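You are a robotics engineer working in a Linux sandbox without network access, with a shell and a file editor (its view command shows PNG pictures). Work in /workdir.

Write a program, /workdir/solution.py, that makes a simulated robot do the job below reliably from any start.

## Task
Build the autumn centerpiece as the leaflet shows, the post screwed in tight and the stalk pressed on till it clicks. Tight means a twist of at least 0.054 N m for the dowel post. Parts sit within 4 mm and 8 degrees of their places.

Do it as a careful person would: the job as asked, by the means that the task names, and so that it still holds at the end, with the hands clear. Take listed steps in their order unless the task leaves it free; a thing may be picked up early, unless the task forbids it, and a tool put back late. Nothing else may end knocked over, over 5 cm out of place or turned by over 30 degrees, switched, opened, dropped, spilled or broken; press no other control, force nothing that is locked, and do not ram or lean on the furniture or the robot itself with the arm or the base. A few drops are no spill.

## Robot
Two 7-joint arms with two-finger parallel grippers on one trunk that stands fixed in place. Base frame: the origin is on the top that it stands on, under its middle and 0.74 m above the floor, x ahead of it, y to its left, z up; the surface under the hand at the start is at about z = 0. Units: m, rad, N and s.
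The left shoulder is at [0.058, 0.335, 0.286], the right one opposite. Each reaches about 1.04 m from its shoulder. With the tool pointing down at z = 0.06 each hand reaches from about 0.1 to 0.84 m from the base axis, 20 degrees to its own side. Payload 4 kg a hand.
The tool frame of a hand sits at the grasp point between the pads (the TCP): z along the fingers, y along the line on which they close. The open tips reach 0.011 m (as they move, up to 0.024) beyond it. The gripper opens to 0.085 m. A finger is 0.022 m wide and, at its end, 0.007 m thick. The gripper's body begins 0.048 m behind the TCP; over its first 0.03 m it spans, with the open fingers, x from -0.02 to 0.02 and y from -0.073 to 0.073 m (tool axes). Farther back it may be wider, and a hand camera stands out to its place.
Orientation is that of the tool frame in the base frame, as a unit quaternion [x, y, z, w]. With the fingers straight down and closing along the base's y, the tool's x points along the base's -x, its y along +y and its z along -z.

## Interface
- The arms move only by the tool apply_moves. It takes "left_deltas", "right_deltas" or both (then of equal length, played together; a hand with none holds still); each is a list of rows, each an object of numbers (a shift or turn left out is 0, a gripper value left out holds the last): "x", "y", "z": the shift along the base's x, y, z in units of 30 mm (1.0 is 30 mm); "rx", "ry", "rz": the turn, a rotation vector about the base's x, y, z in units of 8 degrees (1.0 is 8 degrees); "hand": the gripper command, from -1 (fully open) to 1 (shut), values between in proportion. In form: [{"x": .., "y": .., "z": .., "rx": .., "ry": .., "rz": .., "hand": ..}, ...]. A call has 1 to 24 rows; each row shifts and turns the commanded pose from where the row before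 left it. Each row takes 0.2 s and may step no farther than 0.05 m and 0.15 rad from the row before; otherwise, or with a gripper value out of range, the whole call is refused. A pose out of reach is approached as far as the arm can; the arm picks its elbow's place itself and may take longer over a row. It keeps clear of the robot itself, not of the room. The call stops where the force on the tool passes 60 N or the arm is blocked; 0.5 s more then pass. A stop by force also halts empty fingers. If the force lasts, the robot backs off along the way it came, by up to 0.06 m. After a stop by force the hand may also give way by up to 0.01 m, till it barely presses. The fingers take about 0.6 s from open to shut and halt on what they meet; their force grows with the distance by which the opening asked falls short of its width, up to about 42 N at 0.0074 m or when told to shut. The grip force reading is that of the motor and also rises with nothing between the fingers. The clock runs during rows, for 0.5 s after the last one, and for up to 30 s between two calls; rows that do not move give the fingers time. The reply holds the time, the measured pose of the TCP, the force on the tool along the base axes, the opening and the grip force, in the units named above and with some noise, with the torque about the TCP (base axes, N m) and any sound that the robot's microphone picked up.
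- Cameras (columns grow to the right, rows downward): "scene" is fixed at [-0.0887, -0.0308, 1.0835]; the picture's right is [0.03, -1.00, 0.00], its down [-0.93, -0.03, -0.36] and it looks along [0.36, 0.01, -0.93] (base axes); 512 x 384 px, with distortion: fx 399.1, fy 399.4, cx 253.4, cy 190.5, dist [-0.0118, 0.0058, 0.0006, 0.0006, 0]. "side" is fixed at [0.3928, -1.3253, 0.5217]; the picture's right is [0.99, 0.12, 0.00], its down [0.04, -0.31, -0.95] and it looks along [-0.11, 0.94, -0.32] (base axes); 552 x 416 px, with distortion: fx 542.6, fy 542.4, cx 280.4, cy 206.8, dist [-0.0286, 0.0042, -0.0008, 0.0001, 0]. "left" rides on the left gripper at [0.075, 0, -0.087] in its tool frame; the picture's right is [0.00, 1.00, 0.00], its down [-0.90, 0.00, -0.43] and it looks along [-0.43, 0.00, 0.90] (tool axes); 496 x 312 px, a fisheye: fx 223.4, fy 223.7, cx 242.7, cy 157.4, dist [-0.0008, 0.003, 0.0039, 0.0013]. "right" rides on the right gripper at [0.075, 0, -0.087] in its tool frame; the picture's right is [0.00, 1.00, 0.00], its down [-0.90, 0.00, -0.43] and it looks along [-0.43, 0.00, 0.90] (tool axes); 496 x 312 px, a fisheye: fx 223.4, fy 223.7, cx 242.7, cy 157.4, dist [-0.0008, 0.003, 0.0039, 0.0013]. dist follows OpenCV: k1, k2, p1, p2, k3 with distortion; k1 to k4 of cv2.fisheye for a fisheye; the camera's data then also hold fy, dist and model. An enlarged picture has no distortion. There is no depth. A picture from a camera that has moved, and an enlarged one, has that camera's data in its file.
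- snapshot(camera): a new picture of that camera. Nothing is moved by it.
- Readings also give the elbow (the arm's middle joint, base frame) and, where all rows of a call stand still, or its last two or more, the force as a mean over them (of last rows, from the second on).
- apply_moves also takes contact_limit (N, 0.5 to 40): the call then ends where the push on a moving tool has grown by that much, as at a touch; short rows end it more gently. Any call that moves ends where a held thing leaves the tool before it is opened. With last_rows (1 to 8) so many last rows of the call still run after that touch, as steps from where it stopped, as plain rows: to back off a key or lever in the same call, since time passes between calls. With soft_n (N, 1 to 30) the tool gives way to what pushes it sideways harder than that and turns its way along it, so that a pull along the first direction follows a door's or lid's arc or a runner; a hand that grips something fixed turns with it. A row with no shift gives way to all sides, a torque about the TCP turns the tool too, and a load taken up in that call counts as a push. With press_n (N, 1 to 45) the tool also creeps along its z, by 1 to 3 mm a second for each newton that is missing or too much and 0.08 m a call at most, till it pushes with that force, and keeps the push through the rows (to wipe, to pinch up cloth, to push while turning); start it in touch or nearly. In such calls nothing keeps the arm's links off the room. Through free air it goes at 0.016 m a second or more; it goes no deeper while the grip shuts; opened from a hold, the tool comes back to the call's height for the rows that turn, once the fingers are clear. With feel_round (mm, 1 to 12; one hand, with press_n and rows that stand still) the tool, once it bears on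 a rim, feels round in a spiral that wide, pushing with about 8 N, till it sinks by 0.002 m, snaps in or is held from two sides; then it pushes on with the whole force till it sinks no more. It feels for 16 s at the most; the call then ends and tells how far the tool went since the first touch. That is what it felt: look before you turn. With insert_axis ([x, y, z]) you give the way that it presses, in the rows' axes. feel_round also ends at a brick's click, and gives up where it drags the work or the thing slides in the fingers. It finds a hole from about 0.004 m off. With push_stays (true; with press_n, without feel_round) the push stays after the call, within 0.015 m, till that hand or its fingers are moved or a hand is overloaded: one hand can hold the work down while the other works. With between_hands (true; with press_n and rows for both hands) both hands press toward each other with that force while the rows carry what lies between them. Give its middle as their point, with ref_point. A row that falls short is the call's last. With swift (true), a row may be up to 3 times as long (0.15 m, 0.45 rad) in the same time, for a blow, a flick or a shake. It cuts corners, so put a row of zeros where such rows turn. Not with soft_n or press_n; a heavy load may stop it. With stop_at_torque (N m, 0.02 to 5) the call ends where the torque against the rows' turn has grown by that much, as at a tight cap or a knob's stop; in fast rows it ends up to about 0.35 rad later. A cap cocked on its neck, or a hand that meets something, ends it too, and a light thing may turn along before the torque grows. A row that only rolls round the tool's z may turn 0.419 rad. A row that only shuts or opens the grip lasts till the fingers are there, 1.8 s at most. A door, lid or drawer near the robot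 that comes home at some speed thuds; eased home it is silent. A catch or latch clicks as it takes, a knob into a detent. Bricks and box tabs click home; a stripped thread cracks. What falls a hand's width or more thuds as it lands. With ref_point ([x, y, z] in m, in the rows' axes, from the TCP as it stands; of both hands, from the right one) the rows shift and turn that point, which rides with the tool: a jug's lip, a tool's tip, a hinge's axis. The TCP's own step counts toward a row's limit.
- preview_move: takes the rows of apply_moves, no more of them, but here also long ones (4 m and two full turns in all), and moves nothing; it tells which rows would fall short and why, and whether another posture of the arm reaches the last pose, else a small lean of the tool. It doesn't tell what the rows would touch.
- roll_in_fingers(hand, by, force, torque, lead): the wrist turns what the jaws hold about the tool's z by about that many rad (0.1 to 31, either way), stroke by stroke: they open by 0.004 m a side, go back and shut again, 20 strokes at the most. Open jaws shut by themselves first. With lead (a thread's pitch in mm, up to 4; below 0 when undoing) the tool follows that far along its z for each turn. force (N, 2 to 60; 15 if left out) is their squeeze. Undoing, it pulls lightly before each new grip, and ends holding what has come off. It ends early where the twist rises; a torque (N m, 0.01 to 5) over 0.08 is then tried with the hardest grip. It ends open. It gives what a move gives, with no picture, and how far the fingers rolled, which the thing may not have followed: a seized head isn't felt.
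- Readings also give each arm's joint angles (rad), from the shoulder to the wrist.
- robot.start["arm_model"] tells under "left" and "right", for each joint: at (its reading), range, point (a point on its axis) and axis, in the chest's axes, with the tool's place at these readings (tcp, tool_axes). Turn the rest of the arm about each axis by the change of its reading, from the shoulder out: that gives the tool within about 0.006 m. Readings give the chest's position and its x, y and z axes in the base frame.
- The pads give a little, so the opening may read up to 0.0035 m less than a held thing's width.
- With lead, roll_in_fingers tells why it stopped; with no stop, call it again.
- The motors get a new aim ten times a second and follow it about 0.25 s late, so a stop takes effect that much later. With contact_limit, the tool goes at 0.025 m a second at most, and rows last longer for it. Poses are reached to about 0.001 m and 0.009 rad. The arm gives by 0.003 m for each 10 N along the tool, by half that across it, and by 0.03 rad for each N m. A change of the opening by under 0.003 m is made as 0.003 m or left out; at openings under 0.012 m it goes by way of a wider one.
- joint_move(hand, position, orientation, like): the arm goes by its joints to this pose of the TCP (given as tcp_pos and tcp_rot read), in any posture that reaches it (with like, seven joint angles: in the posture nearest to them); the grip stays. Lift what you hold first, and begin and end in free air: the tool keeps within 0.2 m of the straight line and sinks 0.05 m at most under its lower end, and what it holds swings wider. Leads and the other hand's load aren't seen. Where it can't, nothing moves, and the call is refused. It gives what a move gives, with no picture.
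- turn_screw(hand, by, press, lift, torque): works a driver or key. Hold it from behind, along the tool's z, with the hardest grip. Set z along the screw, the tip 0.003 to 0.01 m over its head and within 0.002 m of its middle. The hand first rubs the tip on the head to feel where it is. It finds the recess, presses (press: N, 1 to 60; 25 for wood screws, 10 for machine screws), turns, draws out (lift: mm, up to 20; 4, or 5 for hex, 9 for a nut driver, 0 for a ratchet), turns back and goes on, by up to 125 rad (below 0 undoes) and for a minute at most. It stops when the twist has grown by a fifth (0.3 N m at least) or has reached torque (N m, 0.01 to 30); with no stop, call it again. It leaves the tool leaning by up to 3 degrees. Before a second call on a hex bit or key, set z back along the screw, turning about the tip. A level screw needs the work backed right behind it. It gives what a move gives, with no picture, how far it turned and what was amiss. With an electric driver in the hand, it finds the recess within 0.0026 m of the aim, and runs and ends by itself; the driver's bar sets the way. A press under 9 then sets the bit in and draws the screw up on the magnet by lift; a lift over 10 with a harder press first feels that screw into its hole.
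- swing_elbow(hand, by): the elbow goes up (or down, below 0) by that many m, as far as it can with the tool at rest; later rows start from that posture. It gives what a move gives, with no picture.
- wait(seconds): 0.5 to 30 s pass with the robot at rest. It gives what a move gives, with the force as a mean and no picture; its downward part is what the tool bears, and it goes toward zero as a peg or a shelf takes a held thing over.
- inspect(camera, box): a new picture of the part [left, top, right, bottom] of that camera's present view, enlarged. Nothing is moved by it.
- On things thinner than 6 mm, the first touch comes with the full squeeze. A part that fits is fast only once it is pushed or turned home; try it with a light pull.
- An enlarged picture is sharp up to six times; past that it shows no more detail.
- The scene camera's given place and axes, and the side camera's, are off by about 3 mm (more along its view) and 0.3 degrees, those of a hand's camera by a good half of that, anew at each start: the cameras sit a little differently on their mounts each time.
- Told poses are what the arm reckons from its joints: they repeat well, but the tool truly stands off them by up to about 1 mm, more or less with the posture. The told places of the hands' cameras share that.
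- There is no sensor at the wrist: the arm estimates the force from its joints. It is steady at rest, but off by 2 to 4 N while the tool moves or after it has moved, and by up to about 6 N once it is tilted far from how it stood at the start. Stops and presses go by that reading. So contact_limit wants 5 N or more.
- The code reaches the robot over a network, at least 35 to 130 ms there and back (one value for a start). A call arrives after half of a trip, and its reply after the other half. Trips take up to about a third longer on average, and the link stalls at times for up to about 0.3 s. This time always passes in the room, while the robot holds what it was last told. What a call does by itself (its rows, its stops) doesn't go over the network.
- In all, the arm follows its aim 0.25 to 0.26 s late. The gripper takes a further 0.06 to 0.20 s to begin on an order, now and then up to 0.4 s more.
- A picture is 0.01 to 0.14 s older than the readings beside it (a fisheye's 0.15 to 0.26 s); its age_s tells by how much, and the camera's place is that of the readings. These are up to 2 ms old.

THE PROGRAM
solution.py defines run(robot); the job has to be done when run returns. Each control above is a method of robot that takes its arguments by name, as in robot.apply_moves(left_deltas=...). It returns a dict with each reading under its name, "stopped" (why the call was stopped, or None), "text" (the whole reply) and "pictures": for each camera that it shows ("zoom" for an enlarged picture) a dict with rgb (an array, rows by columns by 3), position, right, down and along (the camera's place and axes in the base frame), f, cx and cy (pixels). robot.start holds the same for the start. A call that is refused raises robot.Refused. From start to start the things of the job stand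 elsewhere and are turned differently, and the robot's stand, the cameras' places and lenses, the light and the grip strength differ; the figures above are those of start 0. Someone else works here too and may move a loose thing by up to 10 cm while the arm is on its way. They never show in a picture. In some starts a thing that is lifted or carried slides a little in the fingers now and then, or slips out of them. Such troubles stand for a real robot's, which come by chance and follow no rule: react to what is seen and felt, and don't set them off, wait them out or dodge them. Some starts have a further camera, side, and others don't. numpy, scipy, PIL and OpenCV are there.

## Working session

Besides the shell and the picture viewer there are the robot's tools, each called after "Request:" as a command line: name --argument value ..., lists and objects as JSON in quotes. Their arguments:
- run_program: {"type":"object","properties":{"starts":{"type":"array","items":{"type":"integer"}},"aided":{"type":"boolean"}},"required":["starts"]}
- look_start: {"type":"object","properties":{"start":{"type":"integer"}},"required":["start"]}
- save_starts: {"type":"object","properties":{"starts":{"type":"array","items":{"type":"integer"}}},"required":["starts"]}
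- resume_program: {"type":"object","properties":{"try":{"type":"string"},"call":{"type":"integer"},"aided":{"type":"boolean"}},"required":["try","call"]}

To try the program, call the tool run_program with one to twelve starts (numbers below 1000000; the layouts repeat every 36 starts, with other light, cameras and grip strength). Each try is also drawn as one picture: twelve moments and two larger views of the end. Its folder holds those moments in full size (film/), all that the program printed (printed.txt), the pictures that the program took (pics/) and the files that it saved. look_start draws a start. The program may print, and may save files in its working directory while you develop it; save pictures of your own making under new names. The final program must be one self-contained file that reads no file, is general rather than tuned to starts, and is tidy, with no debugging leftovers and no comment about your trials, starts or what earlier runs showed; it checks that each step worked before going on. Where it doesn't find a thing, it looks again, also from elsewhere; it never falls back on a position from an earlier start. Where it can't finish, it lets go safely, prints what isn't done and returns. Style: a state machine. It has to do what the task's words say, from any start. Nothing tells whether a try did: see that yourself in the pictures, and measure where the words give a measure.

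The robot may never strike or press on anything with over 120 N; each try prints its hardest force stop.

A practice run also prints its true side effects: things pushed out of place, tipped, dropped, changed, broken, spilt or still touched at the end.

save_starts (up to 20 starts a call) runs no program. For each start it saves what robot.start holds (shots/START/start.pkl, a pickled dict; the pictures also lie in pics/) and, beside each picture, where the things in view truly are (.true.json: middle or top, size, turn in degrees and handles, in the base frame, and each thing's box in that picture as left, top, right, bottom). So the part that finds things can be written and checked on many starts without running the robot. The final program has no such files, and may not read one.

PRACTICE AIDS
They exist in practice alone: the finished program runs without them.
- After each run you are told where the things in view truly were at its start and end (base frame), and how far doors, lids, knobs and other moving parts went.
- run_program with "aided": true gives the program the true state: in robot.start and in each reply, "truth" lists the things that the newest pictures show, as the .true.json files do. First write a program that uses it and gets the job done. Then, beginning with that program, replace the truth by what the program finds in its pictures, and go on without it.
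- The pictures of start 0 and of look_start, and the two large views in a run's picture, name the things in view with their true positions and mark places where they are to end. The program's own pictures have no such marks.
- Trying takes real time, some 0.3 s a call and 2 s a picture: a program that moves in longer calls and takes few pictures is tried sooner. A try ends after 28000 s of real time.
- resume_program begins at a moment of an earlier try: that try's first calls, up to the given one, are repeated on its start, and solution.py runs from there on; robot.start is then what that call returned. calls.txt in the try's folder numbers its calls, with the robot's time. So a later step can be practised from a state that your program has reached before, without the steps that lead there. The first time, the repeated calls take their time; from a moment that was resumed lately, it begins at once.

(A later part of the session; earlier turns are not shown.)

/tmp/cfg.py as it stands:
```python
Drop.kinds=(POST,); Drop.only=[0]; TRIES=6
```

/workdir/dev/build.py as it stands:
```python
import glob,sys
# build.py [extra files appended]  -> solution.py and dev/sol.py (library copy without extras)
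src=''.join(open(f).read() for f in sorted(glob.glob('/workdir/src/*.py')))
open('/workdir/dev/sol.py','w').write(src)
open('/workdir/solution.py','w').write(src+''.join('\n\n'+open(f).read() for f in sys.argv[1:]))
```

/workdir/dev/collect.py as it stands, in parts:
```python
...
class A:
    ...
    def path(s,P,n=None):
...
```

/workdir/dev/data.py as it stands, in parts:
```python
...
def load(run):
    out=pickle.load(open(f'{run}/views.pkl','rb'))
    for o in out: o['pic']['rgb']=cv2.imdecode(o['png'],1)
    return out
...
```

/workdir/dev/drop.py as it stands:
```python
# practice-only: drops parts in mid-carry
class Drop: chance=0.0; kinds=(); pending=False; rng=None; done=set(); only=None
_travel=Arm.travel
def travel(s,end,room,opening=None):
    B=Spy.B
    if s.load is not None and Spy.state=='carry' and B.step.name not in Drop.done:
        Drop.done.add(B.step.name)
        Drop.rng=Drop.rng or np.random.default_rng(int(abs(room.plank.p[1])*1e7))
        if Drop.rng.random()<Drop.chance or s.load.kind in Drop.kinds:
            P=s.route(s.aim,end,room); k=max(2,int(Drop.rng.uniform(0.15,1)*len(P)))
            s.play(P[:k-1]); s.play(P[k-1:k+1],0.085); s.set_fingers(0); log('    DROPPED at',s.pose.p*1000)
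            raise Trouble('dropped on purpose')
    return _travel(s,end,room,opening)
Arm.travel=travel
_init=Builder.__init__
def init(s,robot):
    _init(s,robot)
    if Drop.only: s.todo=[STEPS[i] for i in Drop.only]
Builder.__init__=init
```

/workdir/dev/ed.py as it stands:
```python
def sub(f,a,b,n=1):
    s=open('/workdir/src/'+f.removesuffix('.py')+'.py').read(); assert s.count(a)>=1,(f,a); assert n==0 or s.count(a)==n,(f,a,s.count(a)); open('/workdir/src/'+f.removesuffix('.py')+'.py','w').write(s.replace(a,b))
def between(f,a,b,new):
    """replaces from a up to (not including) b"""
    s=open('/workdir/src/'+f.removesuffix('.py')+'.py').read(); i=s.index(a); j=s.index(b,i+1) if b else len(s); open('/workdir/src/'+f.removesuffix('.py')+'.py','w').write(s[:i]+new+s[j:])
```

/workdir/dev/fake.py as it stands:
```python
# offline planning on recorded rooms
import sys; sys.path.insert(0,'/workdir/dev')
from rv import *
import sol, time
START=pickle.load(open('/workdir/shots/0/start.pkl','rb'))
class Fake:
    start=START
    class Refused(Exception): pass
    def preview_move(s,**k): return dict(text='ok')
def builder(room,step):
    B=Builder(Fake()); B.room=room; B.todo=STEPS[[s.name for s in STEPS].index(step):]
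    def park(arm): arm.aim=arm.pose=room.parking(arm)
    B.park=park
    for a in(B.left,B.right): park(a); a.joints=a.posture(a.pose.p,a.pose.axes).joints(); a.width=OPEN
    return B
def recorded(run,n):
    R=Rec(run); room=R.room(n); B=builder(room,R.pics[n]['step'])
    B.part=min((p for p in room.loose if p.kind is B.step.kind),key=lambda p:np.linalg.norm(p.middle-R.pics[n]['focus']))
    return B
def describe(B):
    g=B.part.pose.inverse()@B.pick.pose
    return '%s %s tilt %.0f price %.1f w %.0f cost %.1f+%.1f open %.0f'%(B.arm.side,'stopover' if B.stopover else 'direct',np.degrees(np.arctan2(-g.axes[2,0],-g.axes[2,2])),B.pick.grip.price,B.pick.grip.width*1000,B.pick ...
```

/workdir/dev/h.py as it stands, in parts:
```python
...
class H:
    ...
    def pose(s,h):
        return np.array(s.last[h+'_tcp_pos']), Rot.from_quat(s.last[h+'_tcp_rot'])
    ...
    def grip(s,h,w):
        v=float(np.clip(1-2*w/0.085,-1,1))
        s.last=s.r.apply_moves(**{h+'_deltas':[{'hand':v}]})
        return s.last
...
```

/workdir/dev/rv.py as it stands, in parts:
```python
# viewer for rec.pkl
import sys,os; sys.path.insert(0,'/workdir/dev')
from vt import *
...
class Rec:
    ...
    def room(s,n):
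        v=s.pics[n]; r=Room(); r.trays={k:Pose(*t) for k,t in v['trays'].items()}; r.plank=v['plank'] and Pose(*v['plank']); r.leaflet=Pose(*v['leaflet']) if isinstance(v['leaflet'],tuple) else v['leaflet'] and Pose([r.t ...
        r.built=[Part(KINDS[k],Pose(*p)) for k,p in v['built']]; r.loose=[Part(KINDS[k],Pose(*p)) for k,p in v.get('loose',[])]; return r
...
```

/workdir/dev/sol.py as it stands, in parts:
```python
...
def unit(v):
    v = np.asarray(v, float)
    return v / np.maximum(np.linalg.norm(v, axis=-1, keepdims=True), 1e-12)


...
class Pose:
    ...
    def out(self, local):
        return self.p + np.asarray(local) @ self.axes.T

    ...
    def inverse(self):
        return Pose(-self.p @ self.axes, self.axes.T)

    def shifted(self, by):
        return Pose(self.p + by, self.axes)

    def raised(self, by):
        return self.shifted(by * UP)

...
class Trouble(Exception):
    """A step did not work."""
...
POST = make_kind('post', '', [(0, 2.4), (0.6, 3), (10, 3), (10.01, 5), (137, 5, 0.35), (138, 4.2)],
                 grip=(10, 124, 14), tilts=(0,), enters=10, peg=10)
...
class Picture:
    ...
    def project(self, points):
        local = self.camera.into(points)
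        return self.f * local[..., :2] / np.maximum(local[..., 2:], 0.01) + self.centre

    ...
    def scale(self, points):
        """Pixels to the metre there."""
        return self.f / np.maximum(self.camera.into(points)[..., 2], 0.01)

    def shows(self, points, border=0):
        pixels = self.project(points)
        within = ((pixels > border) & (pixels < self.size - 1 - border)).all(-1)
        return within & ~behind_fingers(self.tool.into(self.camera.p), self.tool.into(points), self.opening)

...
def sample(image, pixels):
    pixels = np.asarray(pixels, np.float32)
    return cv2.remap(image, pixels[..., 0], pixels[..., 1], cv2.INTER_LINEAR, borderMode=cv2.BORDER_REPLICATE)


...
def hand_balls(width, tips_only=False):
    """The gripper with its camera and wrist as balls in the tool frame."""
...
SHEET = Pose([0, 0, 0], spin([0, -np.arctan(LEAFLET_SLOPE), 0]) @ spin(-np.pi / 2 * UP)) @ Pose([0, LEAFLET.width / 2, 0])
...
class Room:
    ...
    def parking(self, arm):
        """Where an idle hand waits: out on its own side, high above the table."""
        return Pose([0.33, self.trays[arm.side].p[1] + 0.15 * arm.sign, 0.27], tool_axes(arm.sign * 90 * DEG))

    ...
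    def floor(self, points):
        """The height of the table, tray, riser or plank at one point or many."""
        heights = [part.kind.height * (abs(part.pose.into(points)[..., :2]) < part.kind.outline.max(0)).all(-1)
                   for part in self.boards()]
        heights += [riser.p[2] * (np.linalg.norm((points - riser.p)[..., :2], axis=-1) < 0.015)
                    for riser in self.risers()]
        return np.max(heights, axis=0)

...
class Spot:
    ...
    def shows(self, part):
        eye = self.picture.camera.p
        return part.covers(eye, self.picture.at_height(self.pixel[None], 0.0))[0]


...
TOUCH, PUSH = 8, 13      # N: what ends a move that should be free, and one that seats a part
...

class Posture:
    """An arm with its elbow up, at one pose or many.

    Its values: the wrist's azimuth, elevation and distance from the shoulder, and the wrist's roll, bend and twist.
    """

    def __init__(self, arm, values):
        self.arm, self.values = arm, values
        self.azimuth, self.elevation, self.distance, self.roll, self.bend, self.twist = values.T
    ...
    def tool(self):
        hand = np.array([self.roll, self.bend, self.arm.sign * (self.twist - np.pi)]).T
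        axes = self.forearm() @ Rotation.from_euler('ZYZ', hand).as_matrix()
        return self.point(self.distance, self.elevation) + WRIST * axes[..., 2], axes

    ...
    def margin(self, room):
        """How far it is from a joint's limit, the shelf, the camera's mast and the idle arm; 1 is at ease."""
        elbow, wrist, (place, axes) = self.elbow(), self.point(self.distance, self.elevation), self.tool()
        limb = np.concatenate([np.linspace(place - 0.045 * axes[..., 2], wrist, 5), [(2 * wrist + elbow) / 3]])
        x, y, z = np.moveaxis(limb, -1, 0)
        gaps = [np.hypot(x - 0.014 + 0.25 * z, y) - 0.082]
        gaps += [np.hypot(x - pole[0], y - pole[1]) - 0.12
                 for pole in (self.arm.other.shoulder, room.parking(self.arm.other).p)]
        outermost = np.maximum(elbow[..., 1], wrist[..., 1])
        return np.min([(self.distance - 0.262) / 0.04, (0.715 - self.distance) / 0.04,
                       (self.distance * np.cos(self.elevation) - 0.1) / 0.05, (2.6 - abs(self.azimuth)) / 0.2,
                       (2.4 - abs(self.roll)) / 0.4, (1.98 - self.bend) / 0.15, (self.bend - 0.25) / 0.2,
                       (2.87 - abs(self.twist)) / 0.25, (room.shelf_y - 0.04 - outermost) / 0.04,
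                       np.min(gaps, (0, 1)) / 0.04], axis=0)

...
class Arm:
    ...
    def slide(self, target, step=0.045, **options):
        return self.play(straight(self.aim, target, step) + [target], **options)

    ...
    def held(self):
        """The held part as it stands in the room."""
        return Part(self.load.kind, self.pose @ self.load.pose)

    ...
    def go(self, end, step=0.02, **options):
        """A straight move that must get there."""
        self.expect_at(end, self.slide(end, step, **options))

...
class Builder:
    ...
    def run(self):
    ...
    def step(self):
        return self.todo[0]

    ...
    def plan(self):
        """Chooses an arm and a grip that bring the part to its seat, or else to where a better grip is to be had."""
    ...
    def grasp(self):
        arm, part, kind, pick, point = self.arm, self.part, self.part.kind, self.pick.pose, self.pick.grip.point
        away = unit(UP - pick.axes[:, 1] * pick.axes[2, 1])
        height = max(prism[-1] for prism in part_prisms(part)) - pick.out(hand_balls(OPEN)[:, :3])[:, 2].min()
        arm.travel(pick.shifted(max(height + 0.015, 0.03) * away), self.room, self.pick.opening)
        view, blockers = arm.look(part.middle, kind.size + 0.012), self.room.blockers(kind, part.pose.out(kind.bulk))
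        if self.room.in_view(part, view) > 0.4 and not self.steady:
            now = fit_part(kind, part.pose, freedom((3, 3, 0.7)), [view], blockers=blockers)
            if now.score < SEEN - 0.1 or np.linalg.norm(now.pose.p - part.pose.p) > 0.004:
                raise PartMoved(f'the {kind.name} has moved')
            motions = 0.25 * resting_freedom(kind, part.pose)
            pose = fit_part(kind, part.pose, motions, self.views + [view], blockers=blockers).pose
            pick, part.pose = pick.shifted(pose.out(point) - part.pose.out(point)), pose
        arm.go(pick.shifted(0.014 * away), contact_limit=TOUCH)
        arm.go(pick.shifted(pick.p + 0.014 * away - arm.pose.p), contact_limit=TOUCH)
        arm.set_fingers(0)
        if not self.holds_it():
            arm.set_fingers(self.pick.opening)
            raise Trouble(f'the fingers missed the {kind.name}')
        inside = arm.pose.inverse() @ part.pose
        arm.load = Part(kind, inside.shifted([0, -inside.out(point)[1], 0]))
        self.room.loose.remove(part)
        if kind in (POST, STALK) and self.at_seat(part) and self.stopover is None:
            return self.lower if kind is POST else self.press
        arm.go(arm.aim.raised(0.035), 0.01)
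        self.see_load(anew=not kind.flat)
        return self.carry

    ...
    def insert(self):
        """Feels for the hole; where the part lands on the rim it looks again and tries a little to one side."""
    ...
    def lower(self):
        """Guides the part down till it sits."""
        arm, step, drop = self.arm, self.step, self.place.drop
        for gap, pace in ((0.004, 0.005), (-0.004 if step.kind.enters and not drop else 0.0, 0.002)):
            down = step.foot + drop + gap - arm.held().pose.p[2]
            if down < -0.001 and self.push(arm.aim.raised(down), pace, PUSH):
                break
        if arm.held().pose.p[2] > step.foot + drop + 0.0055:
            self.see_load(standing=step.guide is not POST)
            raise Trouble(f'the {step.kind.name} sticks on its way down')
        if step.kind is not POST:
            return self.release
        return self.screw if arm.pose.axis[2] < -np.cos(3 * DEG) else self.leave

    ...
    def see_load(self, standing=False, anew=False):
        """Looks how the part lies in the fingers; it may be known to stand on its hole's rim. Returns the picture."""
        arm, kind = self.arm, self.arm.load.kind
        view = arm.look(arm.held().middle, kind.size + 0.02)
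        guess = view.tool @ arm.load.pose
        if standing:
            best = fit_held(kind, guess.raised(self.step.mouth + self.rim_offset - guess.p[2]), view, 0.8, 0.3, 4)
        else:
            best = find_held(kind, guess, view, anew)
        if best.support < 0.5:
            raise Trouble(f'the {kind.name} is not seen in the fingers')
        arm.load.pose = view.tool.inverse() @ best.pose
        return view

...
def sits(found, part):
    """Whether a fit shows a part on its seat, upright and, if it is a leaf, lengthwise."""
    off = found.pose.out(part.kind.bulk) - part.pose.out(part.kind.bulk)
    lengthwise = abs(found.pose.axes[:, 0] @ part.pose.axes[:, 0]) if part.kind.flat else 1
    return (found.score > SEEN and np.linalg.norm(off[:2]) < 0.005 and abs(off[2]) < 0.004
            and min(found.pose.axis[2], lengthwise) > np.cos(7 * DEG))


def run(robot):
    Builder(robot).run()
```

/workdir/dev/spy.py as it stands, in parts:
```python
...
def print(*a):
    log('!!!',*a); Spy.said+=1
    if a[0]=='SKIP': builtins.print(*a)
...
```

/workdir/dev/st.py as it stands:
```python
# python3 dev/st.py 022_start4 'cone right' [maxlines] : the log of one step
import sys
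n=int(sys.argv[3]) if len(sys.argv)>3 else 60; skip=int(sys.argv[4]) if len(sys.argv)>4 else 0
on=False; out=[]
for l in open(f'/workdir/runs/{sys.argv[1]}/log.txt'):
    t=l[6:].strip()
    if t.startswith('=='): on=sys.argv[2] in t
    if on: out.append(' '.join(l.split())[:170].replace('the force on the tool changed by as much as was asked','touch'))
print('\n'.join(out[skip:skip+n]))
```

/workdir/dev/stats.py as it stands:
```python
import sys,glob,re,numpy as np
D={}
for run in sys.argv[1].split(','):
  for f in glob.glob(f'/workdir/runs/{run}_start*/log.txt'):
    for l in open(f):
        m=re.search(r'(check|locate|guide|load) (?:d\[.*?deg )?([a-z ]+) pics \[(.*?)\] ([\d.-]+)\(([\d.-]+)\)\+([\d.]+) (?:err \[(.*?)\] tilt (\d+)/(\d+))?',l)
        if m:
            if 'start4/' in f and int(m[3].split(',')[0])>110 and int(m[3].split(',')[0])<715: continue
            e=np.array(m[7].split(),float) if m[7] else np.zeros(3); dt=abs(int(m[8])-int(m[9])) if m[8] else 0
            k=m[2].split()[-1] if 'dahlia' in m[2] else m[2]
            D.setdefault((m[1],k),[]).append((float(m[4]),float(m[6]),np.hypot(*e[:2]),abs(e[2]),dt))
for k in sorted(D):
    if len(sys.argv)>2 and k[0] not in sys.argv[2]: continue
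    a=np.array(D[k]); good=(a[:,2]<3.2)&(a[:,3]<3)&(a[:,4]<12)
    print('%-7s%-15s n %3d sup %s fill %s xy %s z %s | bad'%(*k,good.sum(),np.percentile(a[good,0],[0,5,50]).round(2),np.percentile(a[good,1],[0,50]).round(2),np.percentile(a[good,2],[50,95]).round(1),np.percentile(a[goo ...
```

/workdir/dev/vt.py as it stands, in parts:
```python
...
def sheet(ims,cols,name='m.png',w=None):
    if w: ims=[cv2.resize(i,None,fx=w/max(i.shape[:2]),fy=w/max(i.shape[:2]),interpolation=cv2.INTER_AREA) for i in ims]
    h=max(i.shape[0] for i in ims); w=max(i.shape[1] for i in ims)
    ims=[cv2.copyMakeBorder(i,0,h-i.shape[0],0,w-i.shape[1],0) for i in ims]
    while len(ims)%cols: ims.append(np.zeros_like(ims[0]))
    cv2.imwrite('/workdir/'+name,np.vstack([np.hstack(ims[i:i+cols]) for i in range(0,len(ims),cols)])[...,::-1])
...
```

```bash
cd /workdir && python3 - <<'E'
import sys; sys.path.insert(0,'dev')
from ed import *
between('e_arm',"        x, y, z = np.moveaxis(limb, -1, 0)\n","        outermost =","""        gaps = [off_mast(limb).min(0) - 0.082, off_mast(elbow) - 0.115]
        gaps += [np.linalg.norm((limb - pole)[..., :2], axis=-1).min(0) - 0.12
                 for pole in (self.arm.other.shoulder, room.parking(self.arm.other).p)]
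""")
sub('e_arm',"np.min(gaps, (0, 1)) / 0.04","np.min(gaps, 0) / 0.04")
sub('e_arm',"class Posture:",'''def off_mast(points):
    """Level distance from the mast that carries the scene camera."""
    return np.hypot(points[..., 0] - 0.014 + 0.25 * points[..., 2], points[..., 1])


class Posture:''')
sub('g_job',"""        if arm.held().pose.p[2] > step.foot + drop + 0.0055:
""","""        if arm.held().pose.p[2] > step.foot + (0.025 if step.guide is POST else drop + 0.0055):
""")
sub('g_job','''"""Guides the part down till it sits."""''','''"""Guides the part down till it sits. On the post it may slide the last bit by itself."""''')
E
python3 dev/st.py 024_start6 'post at post' 50 | cut -c1-150; echo; python3 dev/st.py 024_start14 'holder at holder left' 30
```

```text
79 == post at post #35 real 372
90 locate post pics [16, 17] 0.86(0.70)+0.50 err [ 0.2 0.1 -1.2] tilt 0/0
90 plan left tilt -0 price 0.0 w 10 cost 0.0+0.0 open 26 drop 0 #45
107 load d[-0.6 -0.1 -0.1] 0.1deg post pics [20] 0.82(0.82)+0.50 err [ 0.1 0.2 -1.8] tilt 0/0
113 apply_moves #58 stopped in row 7 (left hand): the held thing left the tool F [1.2 1.1 1.0] z 189.6
113 !!! carry: the left arm was stopped on its way: stopped in row 7 (left hand): the held thing left the tool; the commanded pose is now the measured
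113 recover #58
116 == post at post #60 real 418
116 search #60
133 ~~ moved dowel post [445.0 279.0 113.0] -> [324.0 -42.0 36.0] tilt 0 90 yaw -90.0 -42.0
133 == post at post #67 real 436
143 locate post pics [22, 23] 0.73(0.71)+0.40 err [ 0.2 -0.6 -1.5] tilt 89/90
143 plan right tilt 90 price 7.7 w 10 cost 9.7+0.0 open 26 drop 0 #76
171 apply_moves #84 stopped in row 3 (right hand): the held thing left the tool F [-0.4 1.0 1.7] z 77.0
171 FAILED post pics [22, 23, 25] 0.69(0.61)+0.50 err [-0.2 -0.5 -0.8] tilt 88/90
171 !!! grasp: the right arm was stopped on its way: stopped in row 3 (right hand): the held thing left the tool; the commanded pose is now the measur
171 recover #84
173 == post at post #86 real 482
173 search #86
179 ~~ moved dowel post [324.0 -42.0 36.0] -> [299.0 -21.0 36.0] tilt 90 90 yaw -42.0 -42.0
179 == post at post #90 real 491
187 locate post pics [27, 28] 0.71(0.69)+0.39 err [-0.4 -0.7 -3.0] tilt 90/90
187 plan right tilt 90 price 12.4 w 10 cost 14.1+0.0 open 26 drop 0 #98
206 FAILED post pics [27, 28, 30] 0.71(0.68)+0.50 err [-0.7 -0.3 -2.2] tilt 90/90
206 !!! grasp: the fingers missed the post
206 recover #105
209 == post at post #107 real 526
229 locate post pics [31, 32] 0.75(0.72)+0.39 err [ 0.7 0.1 -0.6] tilt 88/90
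229 plan left tilt 90 price 7.7 w 10 cost 8.8+0.1 open 26 drop 0 #119
261 load d[ 0.4 0.4 -0.3] 0.4deg post pics [35] 0.72(0.72)+0.50 err [ 0.1 0.4 -0.8] tilt 89/90
276 guide plank pics [36, 37] 1.05(1.02)+0.45 err [-0.4 -2.8 -0.9] tilt 0/0
276 load d[ 0.0 -0.1 -0.1] 0.2deg post pics [38] 0.68(0.68)+0.50 err [-0.1 -1.3 -0.7] tilt 0/1
280 load d[ 0.1 -0.0 0.3] 0.1deg post pics [39] 0.72(0.72)+0.50 err [-0.5 -1.1 -0.8] tilt 0/1
280 guide plank pics [36, 37, 39] 1.01(0.94)+0.42 err [-0.1 -2.6 -0.9] tilt 0/0
285 apply_moves #147 stopped in row 14 (left hand): touch F [ 1.7 -2.1 -0.8] z 152.7
285 load d[-2.3 -0.2 0.1] 0.1deg post pics [40] 0.66(0.66)+0.50 err [-0.6 -1.8 1.6] tilt 0/1
285 guide plank pics [36, 37, 40] 1.06(1.04)+0.38 err [-0.1 -2.7 -0.9] tilt 0/0
291 apply_moves #151 stopped in row 11 (left hand): touch F [ 2.3 -3.2 0.7] z 147.4
291 insert foot z 25.4 F [ 2.3 -3.2 0.7] w 9.7 #151
293 apply_moves #152 stopped in row 5 (left hand): touch F [ 3.0 -3.2 0.4] z 147.1
293 lower foot z 25.4 F [ 3.0 -3.2 0.4] w 9.7 #152
293 leave #152
296 == post at post #154 real 646
306 locate post pics [41, 42] 0.96(0.80)+0.50 err [-0.4 0.1 -1.2] tilt 0/0
306 plan left tilt 0 price 0.0 w 10 cost 0.0+0.0 open 26 drop 0 #163
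320 apply_moves #170 stopped in row 4 (left hand): touch F [2.4 0.1 2.1] z 157.0
320 lower foot z 22.7 F [2.4 0.1 2.1] w 10.0 #170
320 screw #170
380 roll_in_fingers #171 fingers rolled: 15.533|strokes: 6 F [ 2.1 0.6 -0.8] z 155.0
413 roll_in_fingers #172 the twist at the wrist rose to the torque asked for fingers rolled: 3.159|strokes: 4 F [1.6 0.2 1.2] z 154.1

835 == holder at holder left #424 real 1501
857 locate holder pics [112, 113] 1.08(1.04)+0.64 err [ 0.2 -0.1 -1.6] tilt 0/0
857 plan right tilt 10 price 0.6 w 34 cost 1.1+1.1 open 50 drop 0 #437
879 load d[-1.0 -0.0 0.8] 0.4deg holder pics [116] 0.96(0.96)+0.68 err [-0.5 0.8 -1.5] tilt 0/0
893 guide plank pics [117, 118] 0.95(0.93)+0.57 err [ 0.8 1.0 -1.0] tilt 0/0
893 load d[-0.6 0.1 0.6] 0.5deg holder pics [119] 0.85(0.85)+0.60 err [-1.3 -0.4 -2.1] tilt 0/0
899 load d[ 0.3 0.0 -0.3] 0.3deg holder pics [120] 0.92(0.92)+0.68 err [-0.5 -0.5 -2.0] tilt 0/0
899 guide plank pics [117, 118, 120] 0.91(0.78)+0.51 err [ 0.8 1.2 -1.1] tilt 0/0
905 FAILED holder pics [121] 0.46(0.46)+0.65 err [-0.2 1.1 1.0] tilt 7/0
905 !!! insert: the holder is not seen in the fingers
905 recover #460
914 guide plank pics [122, 123] 0.94(0.94)+0.55 err [ 0.9 0.9 -1.0] tilt 0/0
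914 load d[-0.4 -0.0 0.3] 0.4deg holder pics [124] 0.88(0.88)+0.64 err [-1.4 -0.4 -2.4] tilt 0/0
919 load d[ 0.4 -0.0 -0.3] 0.3deg holder pics [125] 0.91(0.91)+0.66 err [-1.2 -0.5 -2.5] tilt 0/0
919 guide plank pics [122, 123, 125] 0.91(0.78)+0.51 err [ 0.9 1.1 -1.0] tilt 0/0
926 FAILED holder pics [126] 0.48(0.48)+0.66 err [0.2 0.2 1.1] tilt 8/0
926 !!! insert: the holder is not seen in the fingers
926 recover #477
936 guide plank pics [127, 128] 0.94(0.94)+0.55 err [ 0.9 1.1 -1.0] tilt 0/0
936 load d[-0.7 -0.0 0.1] 1.1deg holder pics [129] 0.91(0.91)+0.64 err [-1.0 -0.9 -2.7] tilt 1/1
941 load d[ 0.2 0.0 -0.1] 0.2deg holder pics [130] 0.74(0.74)+0.62 err [-0.7 -0.3 -1.6] tilt 1/1
941 guide plank pics [127, 128, 130] 0.90(0.75)+0.51 err [ 0.9 1.2 -1.1] tilt 0/0
948 insert foot z 21.9 F [-1.2 -1.9 -1.3] w 32.8 #493
949 lower foot z 19.1 F [-1.6 -2.7 3.3] w 32.8 #494
952 check holder pics [131] 0.88(0.88)+0.72 err [ 0.1 0.7 -1.2] tilt 0/0
```

```bash
cd /workdir && python3 - <<'E'
import sys; sys.path.insert(0,'dev')
from ed import *
sub('g_job',"""        if best.support < 0.5:
            raise Trouble(f'the {kind.name} is not seen in the fingers')
        arm.load.pose = view.tool.inverse() @ best.pose
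""","""        if best.support > 0.5:
            arm.load.pose = view.tool.inverse() @ best.pose
        elif not standing:
            raise Trouble(f'the {kind.name} is not seen in the fingers')
""")
sub('g_job',"""        arm.go(pick.shifted(pick.p + 0.014 * away - arm.pose.p), contact_limit=TOUCH)
""","""        arm.go(pick.shifted(pick.p + 0.014 * away - arm.pose.p), contact_limit=TOUCH)
        tips = pick.out(hand_balls(self.pick.grip.width, tips_only=True)[:, :3])
        spare = (tips[:, 2] - self.room.floor(tips)).min() - 0.0005
        if 0.001 < spare < 0.004:           # a low part is taken as deep as the floor allows
            arm.slide(arm.aim.raised(-spare), contact_limit=TOUCH)
""")
E
cat dev/landings.py; python3 dev/landings.py 024; python3 dev/stats.py 024; grep -h -i "leant\|lean" runs/024_start*/log.txt | cut -c1-200 | head
```

```text
import sys,glob,re
D={}
for run in sys.argv[1].split(','):
  for f in sorted(glob.glob(f'/workdir/runs/{run}_start*/log.txt')):
    n=0; step=None
    for l in open(f):
        t=l[6:].strip()
        if t.startswith('=='): step=t[3:].split(' at ')[0].split()[-1] if 'dahlia' in t else t[3:].split(' at ')[0]; n=0
        if t.startswith('guide'): n+=1
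        if t.startswith('insert foot') or t.startswith('!!! insert'): D.setdefault(step,[]).append(n-2); n=0
for k,v in D.items(): print(k,''.join(str(min(x,9)) for x in v))
post 100100000001
large leaf 000000000000
orange pumpkin 000000000000
small leaf 000000000000000000
lilac pumpkin 000000000000
cream pumpkin 000000000000
stalk 00000000000
cone 0000100000000000010000
holder 000000000000000000000000000
dahlia 201311000240200001002002002021011003
candle 000000000000000000000000
check  candle          n  19 sup [0.87 0.87 0.92] fill [0.65 0.9 ] xy [0.7 1.6] z [0.4 0.8] | bad 0.52+0.9(1,12,0) 0.33+0.8(1,17,0) 0.43+0.9(1,16,0) 0.37+0.8(0,18,0) 0.46+0.9(1,19,0)
check  cone            n  22 sup [1.01 1.02 1.08] fill [0.83 0.94] xy [0.9 1.8] z [0.5 1.3] | bad 
check  cream pumpkin   n  11 sup [1.03 1.07 1.2 ] fill [0.07 0.51] xy [0.7 1.4] z [0.3 0.6] | bad 1.21+0.4(0,1,180)
check  dahlia          n  36 sup [1.16 1.17 1.27] fill [0.51 0.74] xy [0.7 1.3] z [0.3 1.1] | bad 
check  holder          n  24 sup [0.69 0.75 0.91] fill [0.5 0.7] xy [0.5 1.9] z [1.3 1.7] | bad 
check  large leaf      n  12 sup [1.29 1.29 1.31] fill [0.83 0.85] xy [1.3 1.9] z [0.2 0.4] | bad 
check  lilac pumpkin   n  11 sup [1.43 1.44 1.51] fill [0.86 0.91] xy [0.5 0.9] z [0.2 0.6] | bad 1.53+0.9(0,0,180)
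check  orange pumpkin  n  11 sup [1.23 1.24 1.33] fill [0.55 0.81] xy [0.8 1.4] z [0.4 0.8] | bad 1.23+0.4(0,0,179)
check  small leaf      n  12 sup [1.06 1.07 1.17] fill [0.51 0.76] xy [0.9 1.6] z [0.4 0.8] | bad 
guide  holder          n  48 sup [0.71 0.73 0.9 ] fill [0.51 0.69] xy [0.6 1.4] z [0.9 1.4] | bad 
guide  plank           n 229 sup [0.74 0.89 1.23] fill [0.04 0.49] xy [0.8 1.6] z [0.9 1.5] | bad 0.91+0.0(4,1,0)
guide  post            n 154 sup [0.61 0.71 0.79] fill [0.5 0.5] xy [0.8 1.3] z [0.5 1.2] | bad 
load   candle          n  72 sup [0.68 0.72 0.79] fill [0.61 0.79] xy [0.8 1.8] z [0.4 1.2] | bad 
load   cone            n  68 sup [1.   1.04 1.13] fill [0.64 0.88] xy [0.6 1.4] z [0.4 1.2] | bad 
load   cream pumpkin   n  33 sup [0.93 0.96 1.12] fill [0.08 0.36] xy [0.6 1.3] z [0.7 1.1] | bad 1.18+0.5(0,1,180) 1.22+0.3(0,1,180) 1.19+0.4(1,1,179)
load   dahlia          n 139 sup [1.22 1.27 1.38] fill [0.38 0.68] xy [0.7 2. ] z [0.5 1.7] | bad 
load   holder          n  77 sup [0.68 0.87 0.97] fill [0.19 0.64] xy [1.3 2.5] z [1.6 2.4] | bad 1.04+0.9(3,3,0)
load   large leaf      n  36 sup [1.11 1.16 1.23] fill [0.98 1.  ] xy [1.2 1.9] z [1.  1.8] | bad 
load   lilac pumpkin   n  33 sup [1.1  1.14 1.4 ] fill [0.96 0.99] xy [0.6 1.2] z [0.8 1.4] | bad 1.47+1.0(1,1,179) 1.45+1.0(1,1,178) 1.47+1.0(1,0,179)
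load   orange pumpkin  n  34 sup [1.03 1.06 1.15] fill [0.5  0.76] xy [0.6 1.2] z [0.7 1.4] | bad 1.39+0.8(0,1,179) 1.57+0.7(1,1,179) 1.58+0.8(1,1,179)
load   post            n  40 sup [0.66 0.7  0.79] fill [0.5 0.5] xy [0.4 1.5] z [1.6 2.3] | bad 
load   small leaf      n  52 sup [0.82 0.84 0.92] fill [0.41 0.66] xy [0.7 1.7] z [1.  1.7] | bad 0.51+0.7(1,11,5)
load   stalk           n  35 sup [0.56 0.8  1.17] fill [0.33 0.68] xy [0. 0.] z [0. 0.] | bad 
locate candle          n  24 sup [1.12 1.13 1.18] fill [0.88 0.96] xy [0.5 1.5] z [0.4 0.7] | bad 
locate cone            n  36 sup [1.16 1.19 1.24] fill [0.9  0.96] xy [0.6 1.2] z [0.6 1.4] | bad 
locate cream pumpkin   n  11 sup [1.16 1.16 1.27] fill [0.54 0.79] xy [0.6 1. ] z [0.6 1. ] | bad 1.36+0.7(1,2,179)
locate dahlia          n  36 sup [1.12 1.14 1.23] fill [0.73 0.84] xy [0.7 1.6] z [0.6 2.1] | bad 
locate holder          n  25 sup [0.98 0.99 1.11] fill [0.57 0.76] xy [0.5 1. ] z [1.1 1.6] | bad 
locate large leaf      n  12 sup [1.35 1.36 1.39] fill [1. 1.] xy [1.1 1.9] z [1.2 2. ] | bad 
locate lilac pumpkin   n  11 sup [1.56 1.56 1.62] fill [0.94 0.95] xy [0.5 1.2] z [1.3 1.6] | bad 1.65+1.0(0,2,180)
locate orange pumpkin  n  13 sup [1.46 1.46 1.55] fill [0.78 0.88] xy [0.6 1.1] z [0.6 1. ] | bad 1.58+0.9(1,1,180)
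locate post            n  15 sup [0.73 0.74 0.84] fill [0.39 0.5 ] xy [0.5 1.7] z [1.1 1.4] | bad 0.71+0.4(1,3,0)
locate small leaf      n  12 sup [1.19 1.22 1.3 ] fill [0.94 0.96] xy [1.  1.6] z [1.4 2.2] | bad 
locate stalk           n  21 sup [1.01 1.12 1.21] fill [0.84 0.92] xy [0. 0.] z [0. 0.] | bad 
```

```bash
cd /workdir && grep -H "locate.*pumpkin.*/1[78][0-9]" runs/02[0-4]_start*/log.txt | cut -c1-160; grep -H "~~.*pumpkin" runs/02[0-4]_start*/log.txt | cut -c1-200; python3 - <<'E'
import json,glob,collections
c=collections.Counter()
for f in glob.glob('/workdir/shots/*/**/*.true.json',recursive=True):
    d=json.load(open(f)); T=d if isinstance(d,list) else d.get('things',d)
    for t in T:
        if isinstance(t,dict) and 'pumpkin' in t.get('name',''): c[(t['name'],t.get('tilt'))]+=1
print(c)
E
```

```text
runs/024_start14/log.txt:  515     locate cream pumpkin pics [65, 66] 1.36(1.34)+0.68 err [-0.7  0.0 -1.7] tilt 1/180
runs/024_start17/log.txt:  436     locate lilac pumpkin pics [53, 54] 1.65(1.64)+0.98 err [-0.4  0.1 -1.6] tilt 0/180
runs/024_start3/log.txt:  358     locate orange pumpkin pics [39, 40] 1.58(1.57)+0.87 err [-0.6 -0.1 -1.0] tilt 0/180
runs/022_start10/log.txt:  295     ~~ moved orange wooden pumpkin [226.0 148.0  30.0] -> [290.0 173.0  30.0] tilt 0 0 yaw -145.0 -139.0
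runs/022_start11/log.txt:  496     ~~ moved lilac wooden pumpkin [  55.0 -207.0   18.0] -> [  11.0 -165.0   18.0] tilt 0 0 yaw 149.0 152.0
runs/022_start12/log.txt:  310     ~~ moved orange wooden pumpkin [75.0 73.0 21.0] -> [ -3.0 115.0  21.0] tilt 0 0 yaw 175.0 172.0
runs/024_start3/log.txt:  349     ~~ moved orange wooden pumpkin [259.0 160.0  65.0] -> [298.0  43.0  21.0] tilt 0 180 yaw -90.0 124.0
runs/024_start6/log.txt:  447     ~~ moved orange wooden pumpkin [258.0 210.0  30.0] -> [257.0 296.0  30.0] tilt 0 0 yaw -90.0 -90.0
Counter({('orange wooden pumpkin', 0): 92, ('lilac wooden pumpkin', 0): 88, ('cream wooden pumpkin', 0): 80, ('cream wooden pumpkin', 180): 8, ('lilac wooden pumpkin', 180): 4, ('orange wooden pumpkin', 30): 4, ('lilac wooden pumpkin', 31): 4, ('cream wooden pumpkin', 28): 4, ('cream wooden pumpkin', 27): 4})
```

```bash
cd /workdir && cat > /tmp/a.py <<'E'
import sys; sys.path.insert(0,'/workdir/dev')
from rv import *
ims=[]
for run,name in(('024_start17','lilac'),('024_start16','lilac'),('024_start3','orange'),('024_start20','orange')):
    R=Rec(run)
    ns=[n for n,v in R.pics.items() if v['step'].startswith(name) and v['state']=='locate'][-3:-1]+[n for n,v in R.pics.items() if v['step'].startswith(name) and v['state']=='check'][:1]
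    for n in ns:
        im=R[n].raw.copy(); cv2.putText(im,run[4:]+' %d'%n,(3,22),0,0.7,(255,255,0),2); ims.append(im)
sheet([ims[i] for i in (0,1,2,6,7,8,3,4,5,9,10,11)],6,w=300)
E
python3 /tmp/a.py
```

```text
(no output)
```

View /workdir/m.png

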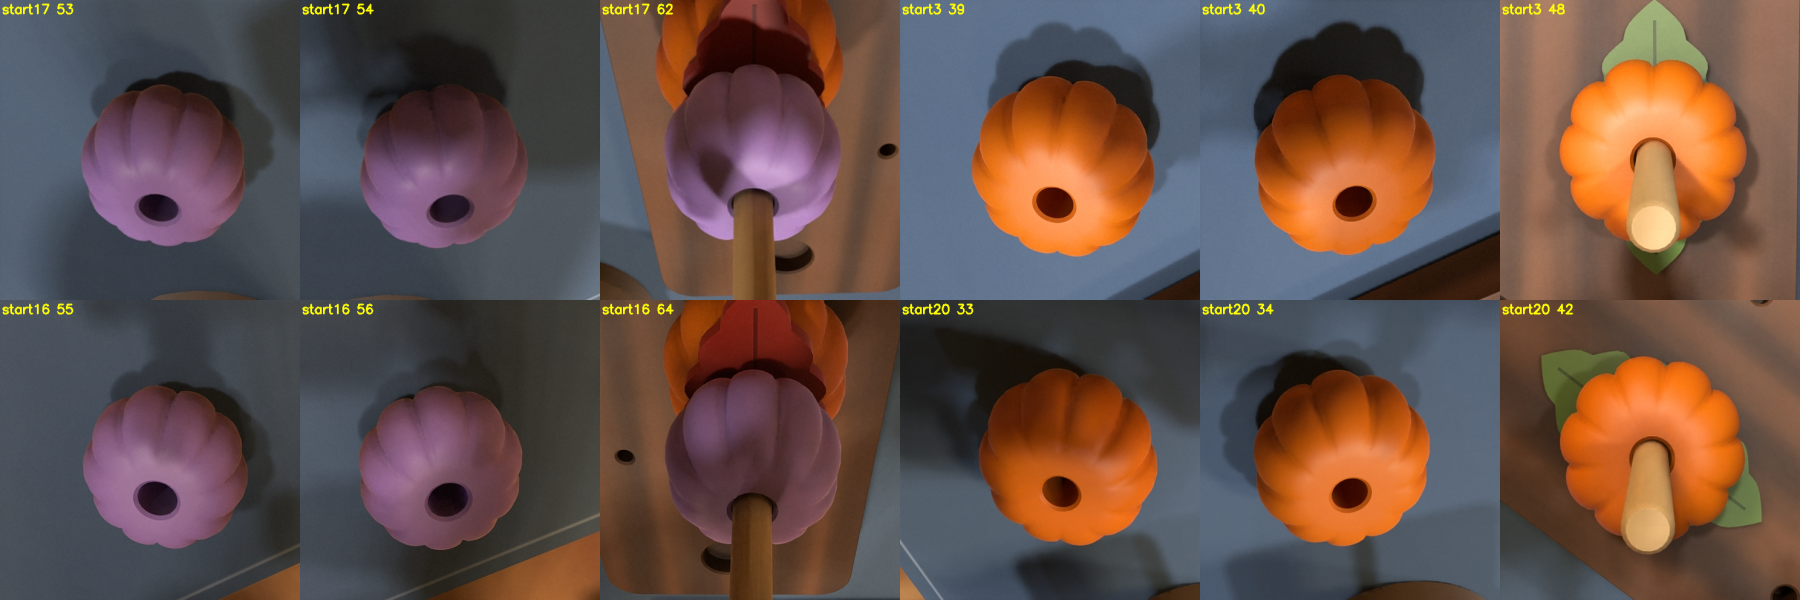

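```bash
cd /workdir && cat > /tmp/a.py <<'E'
import sys; sys.path.insert(0,'/workdir/dev')
from rv import *
ims=[]
for d in sorted(glob.glob('/workdir/runs/024_start*'))+sorted(glob.glob('/workdir/runs/022_start*')):
    if any(i[0]==d.split('_')[-1] for i in ims): continue
    R=Rec(d); n=[n for n,v in R.pics.items() if v['leaflet']][0]; room=R.room(n); S=room.leaflet@SHEET
    xs,ys=np.meshgrid(np.linspace(-0.21,0.21,420),np.linspace(0.148,-0.148,297)); pts=S.out(np.dstack([xs,ys,0*xs]))
    out=np.zeros((297,420,3),np.uint8); best=np.zeros((297,420))
    for m in range(n):
        P=R[m]
        if P.v['state']!='survey': continue
        w=P.shows(pts)*P.scale(pts)*abs(unit(P.camera.p-pts)@S.axis); im=sample(P.raw,P.project(pts)); out[w>best]=im[w>best]; best=np.maximum(w,best)
    cv2.putText(out,d.split('_')[-1],(3,22),0,0.7,(255,255,0),2); ims.append((d.split('_')[-1],out))
sheet([i[1] for i in ims],4)
E
python3 /tmp/a.py
```

```text
(no output)
```

View /workdir/m.png

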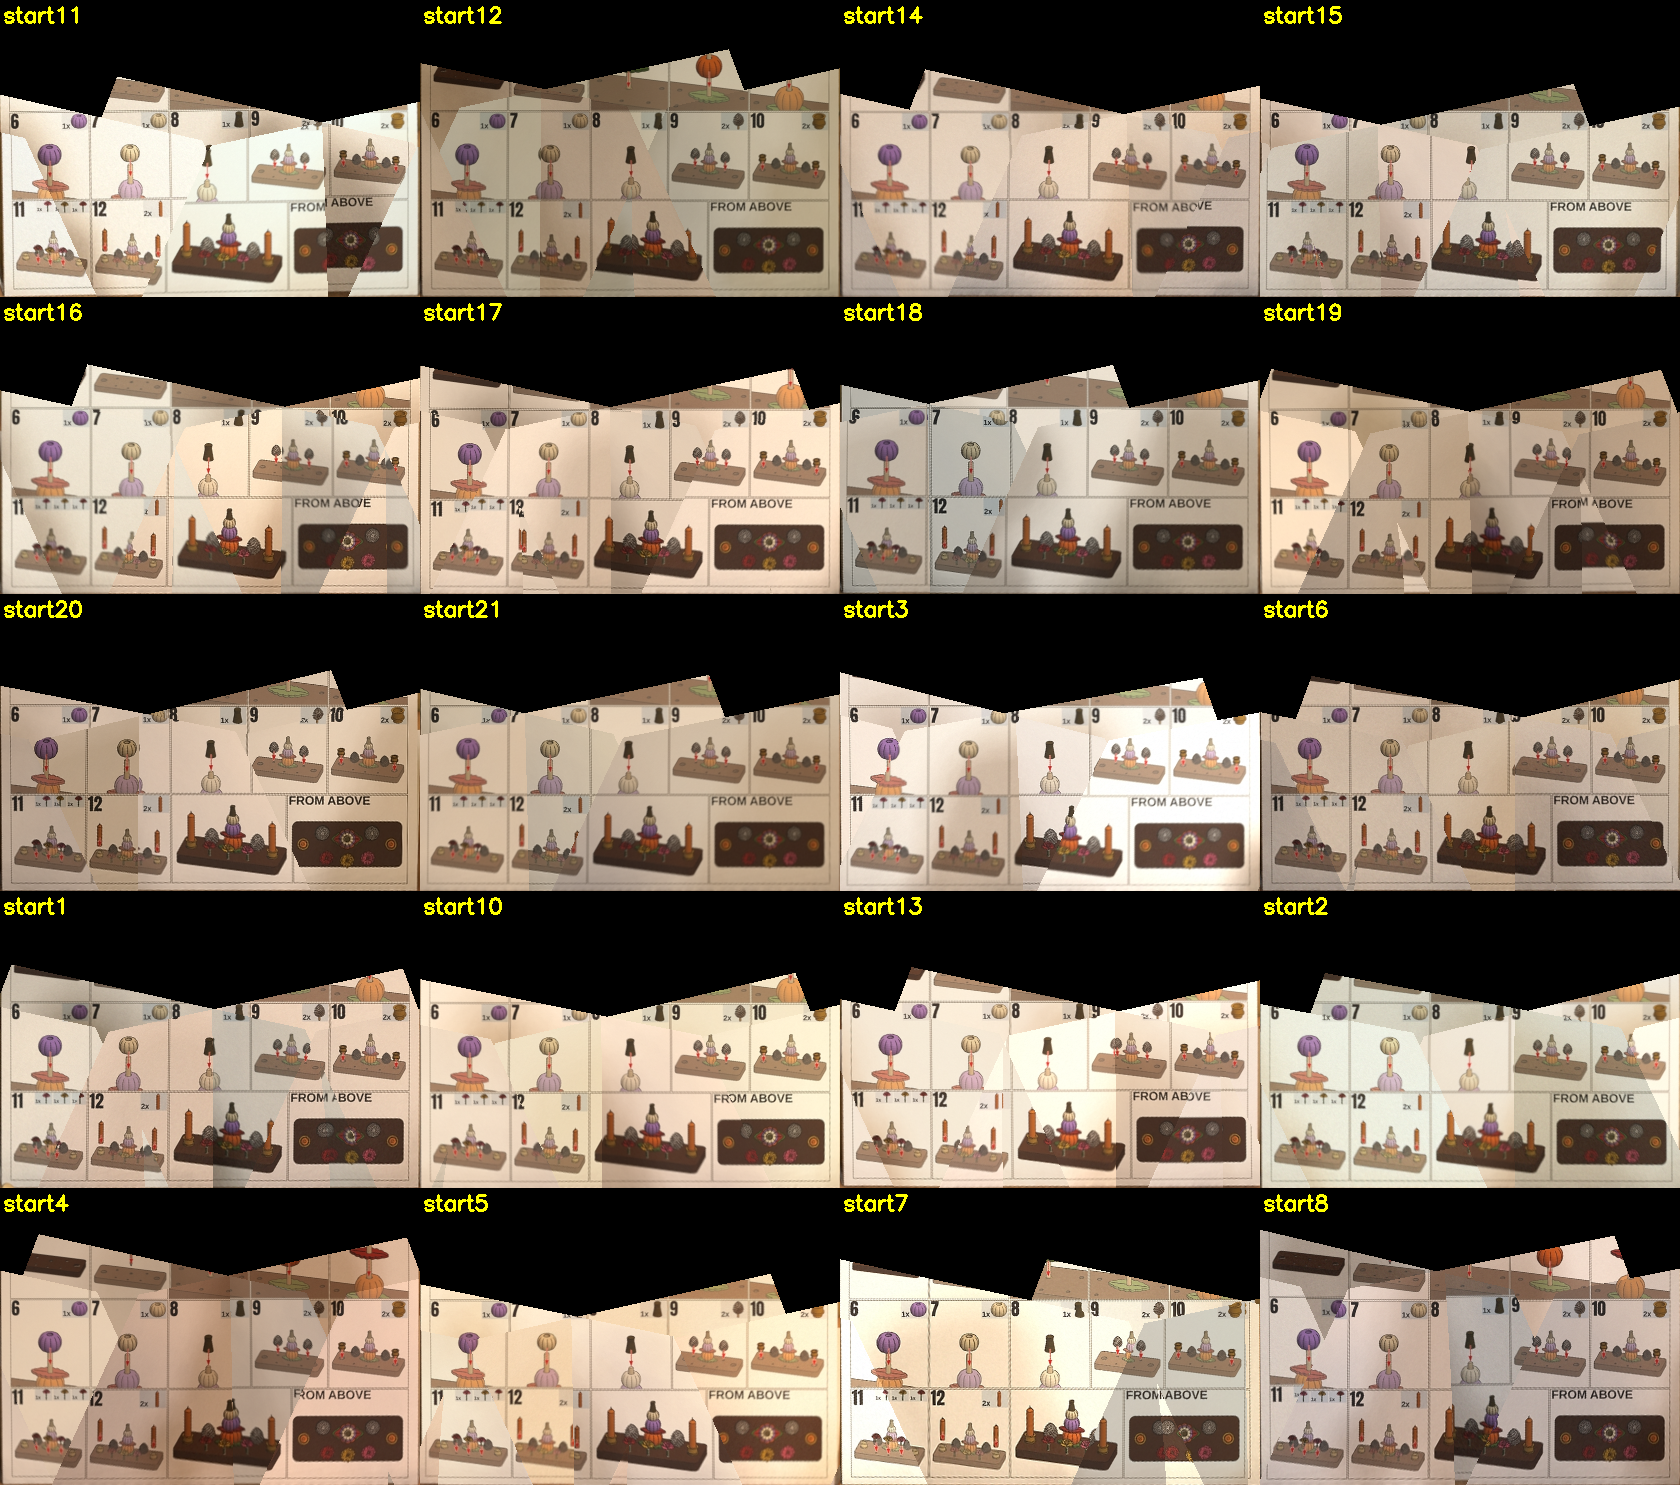

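```bash
cd /workdir && echo "Drop.chance=0.22; Spy.cap=4200" > /tmp/cfg.py && python3 dev/build.py dev/spy.py dev/drop.py /tmp/cfg.py && python3 -c "import solution" && cp -r src /tmp/src_025 && cat > /tmp/a.py <<'E'
import sys; sys.path.insert(0,'/workdir/dev')
from fake import *
for run,n in(('024_start16',77),('024_start17',75),('024_start18',75),('024_start3',81)):
    B=recorded(run,n); t=time.time(); st=B.plan(); print(st.__name__, st.__name__=='grasp' and describe(B),'%.1f'%(time.time()-t))
E
python3 /tmp/a.py
```

```text
grasp right direct tilt -90 price 2.1 w 15 cost 5.7+4.8 open 30 0.4
grasp right direct tilt -75 price 2.4 w 15 cost 7.7+4.7 open 30 2.2
grasp right stopover tilt 161 price 7.4 w 30 cost 10.6+0.9 open 48 7.2
grasp right stopover tilt -152 price 9.8 w 30 cost 20.2+0.9 open 42 3.8
```

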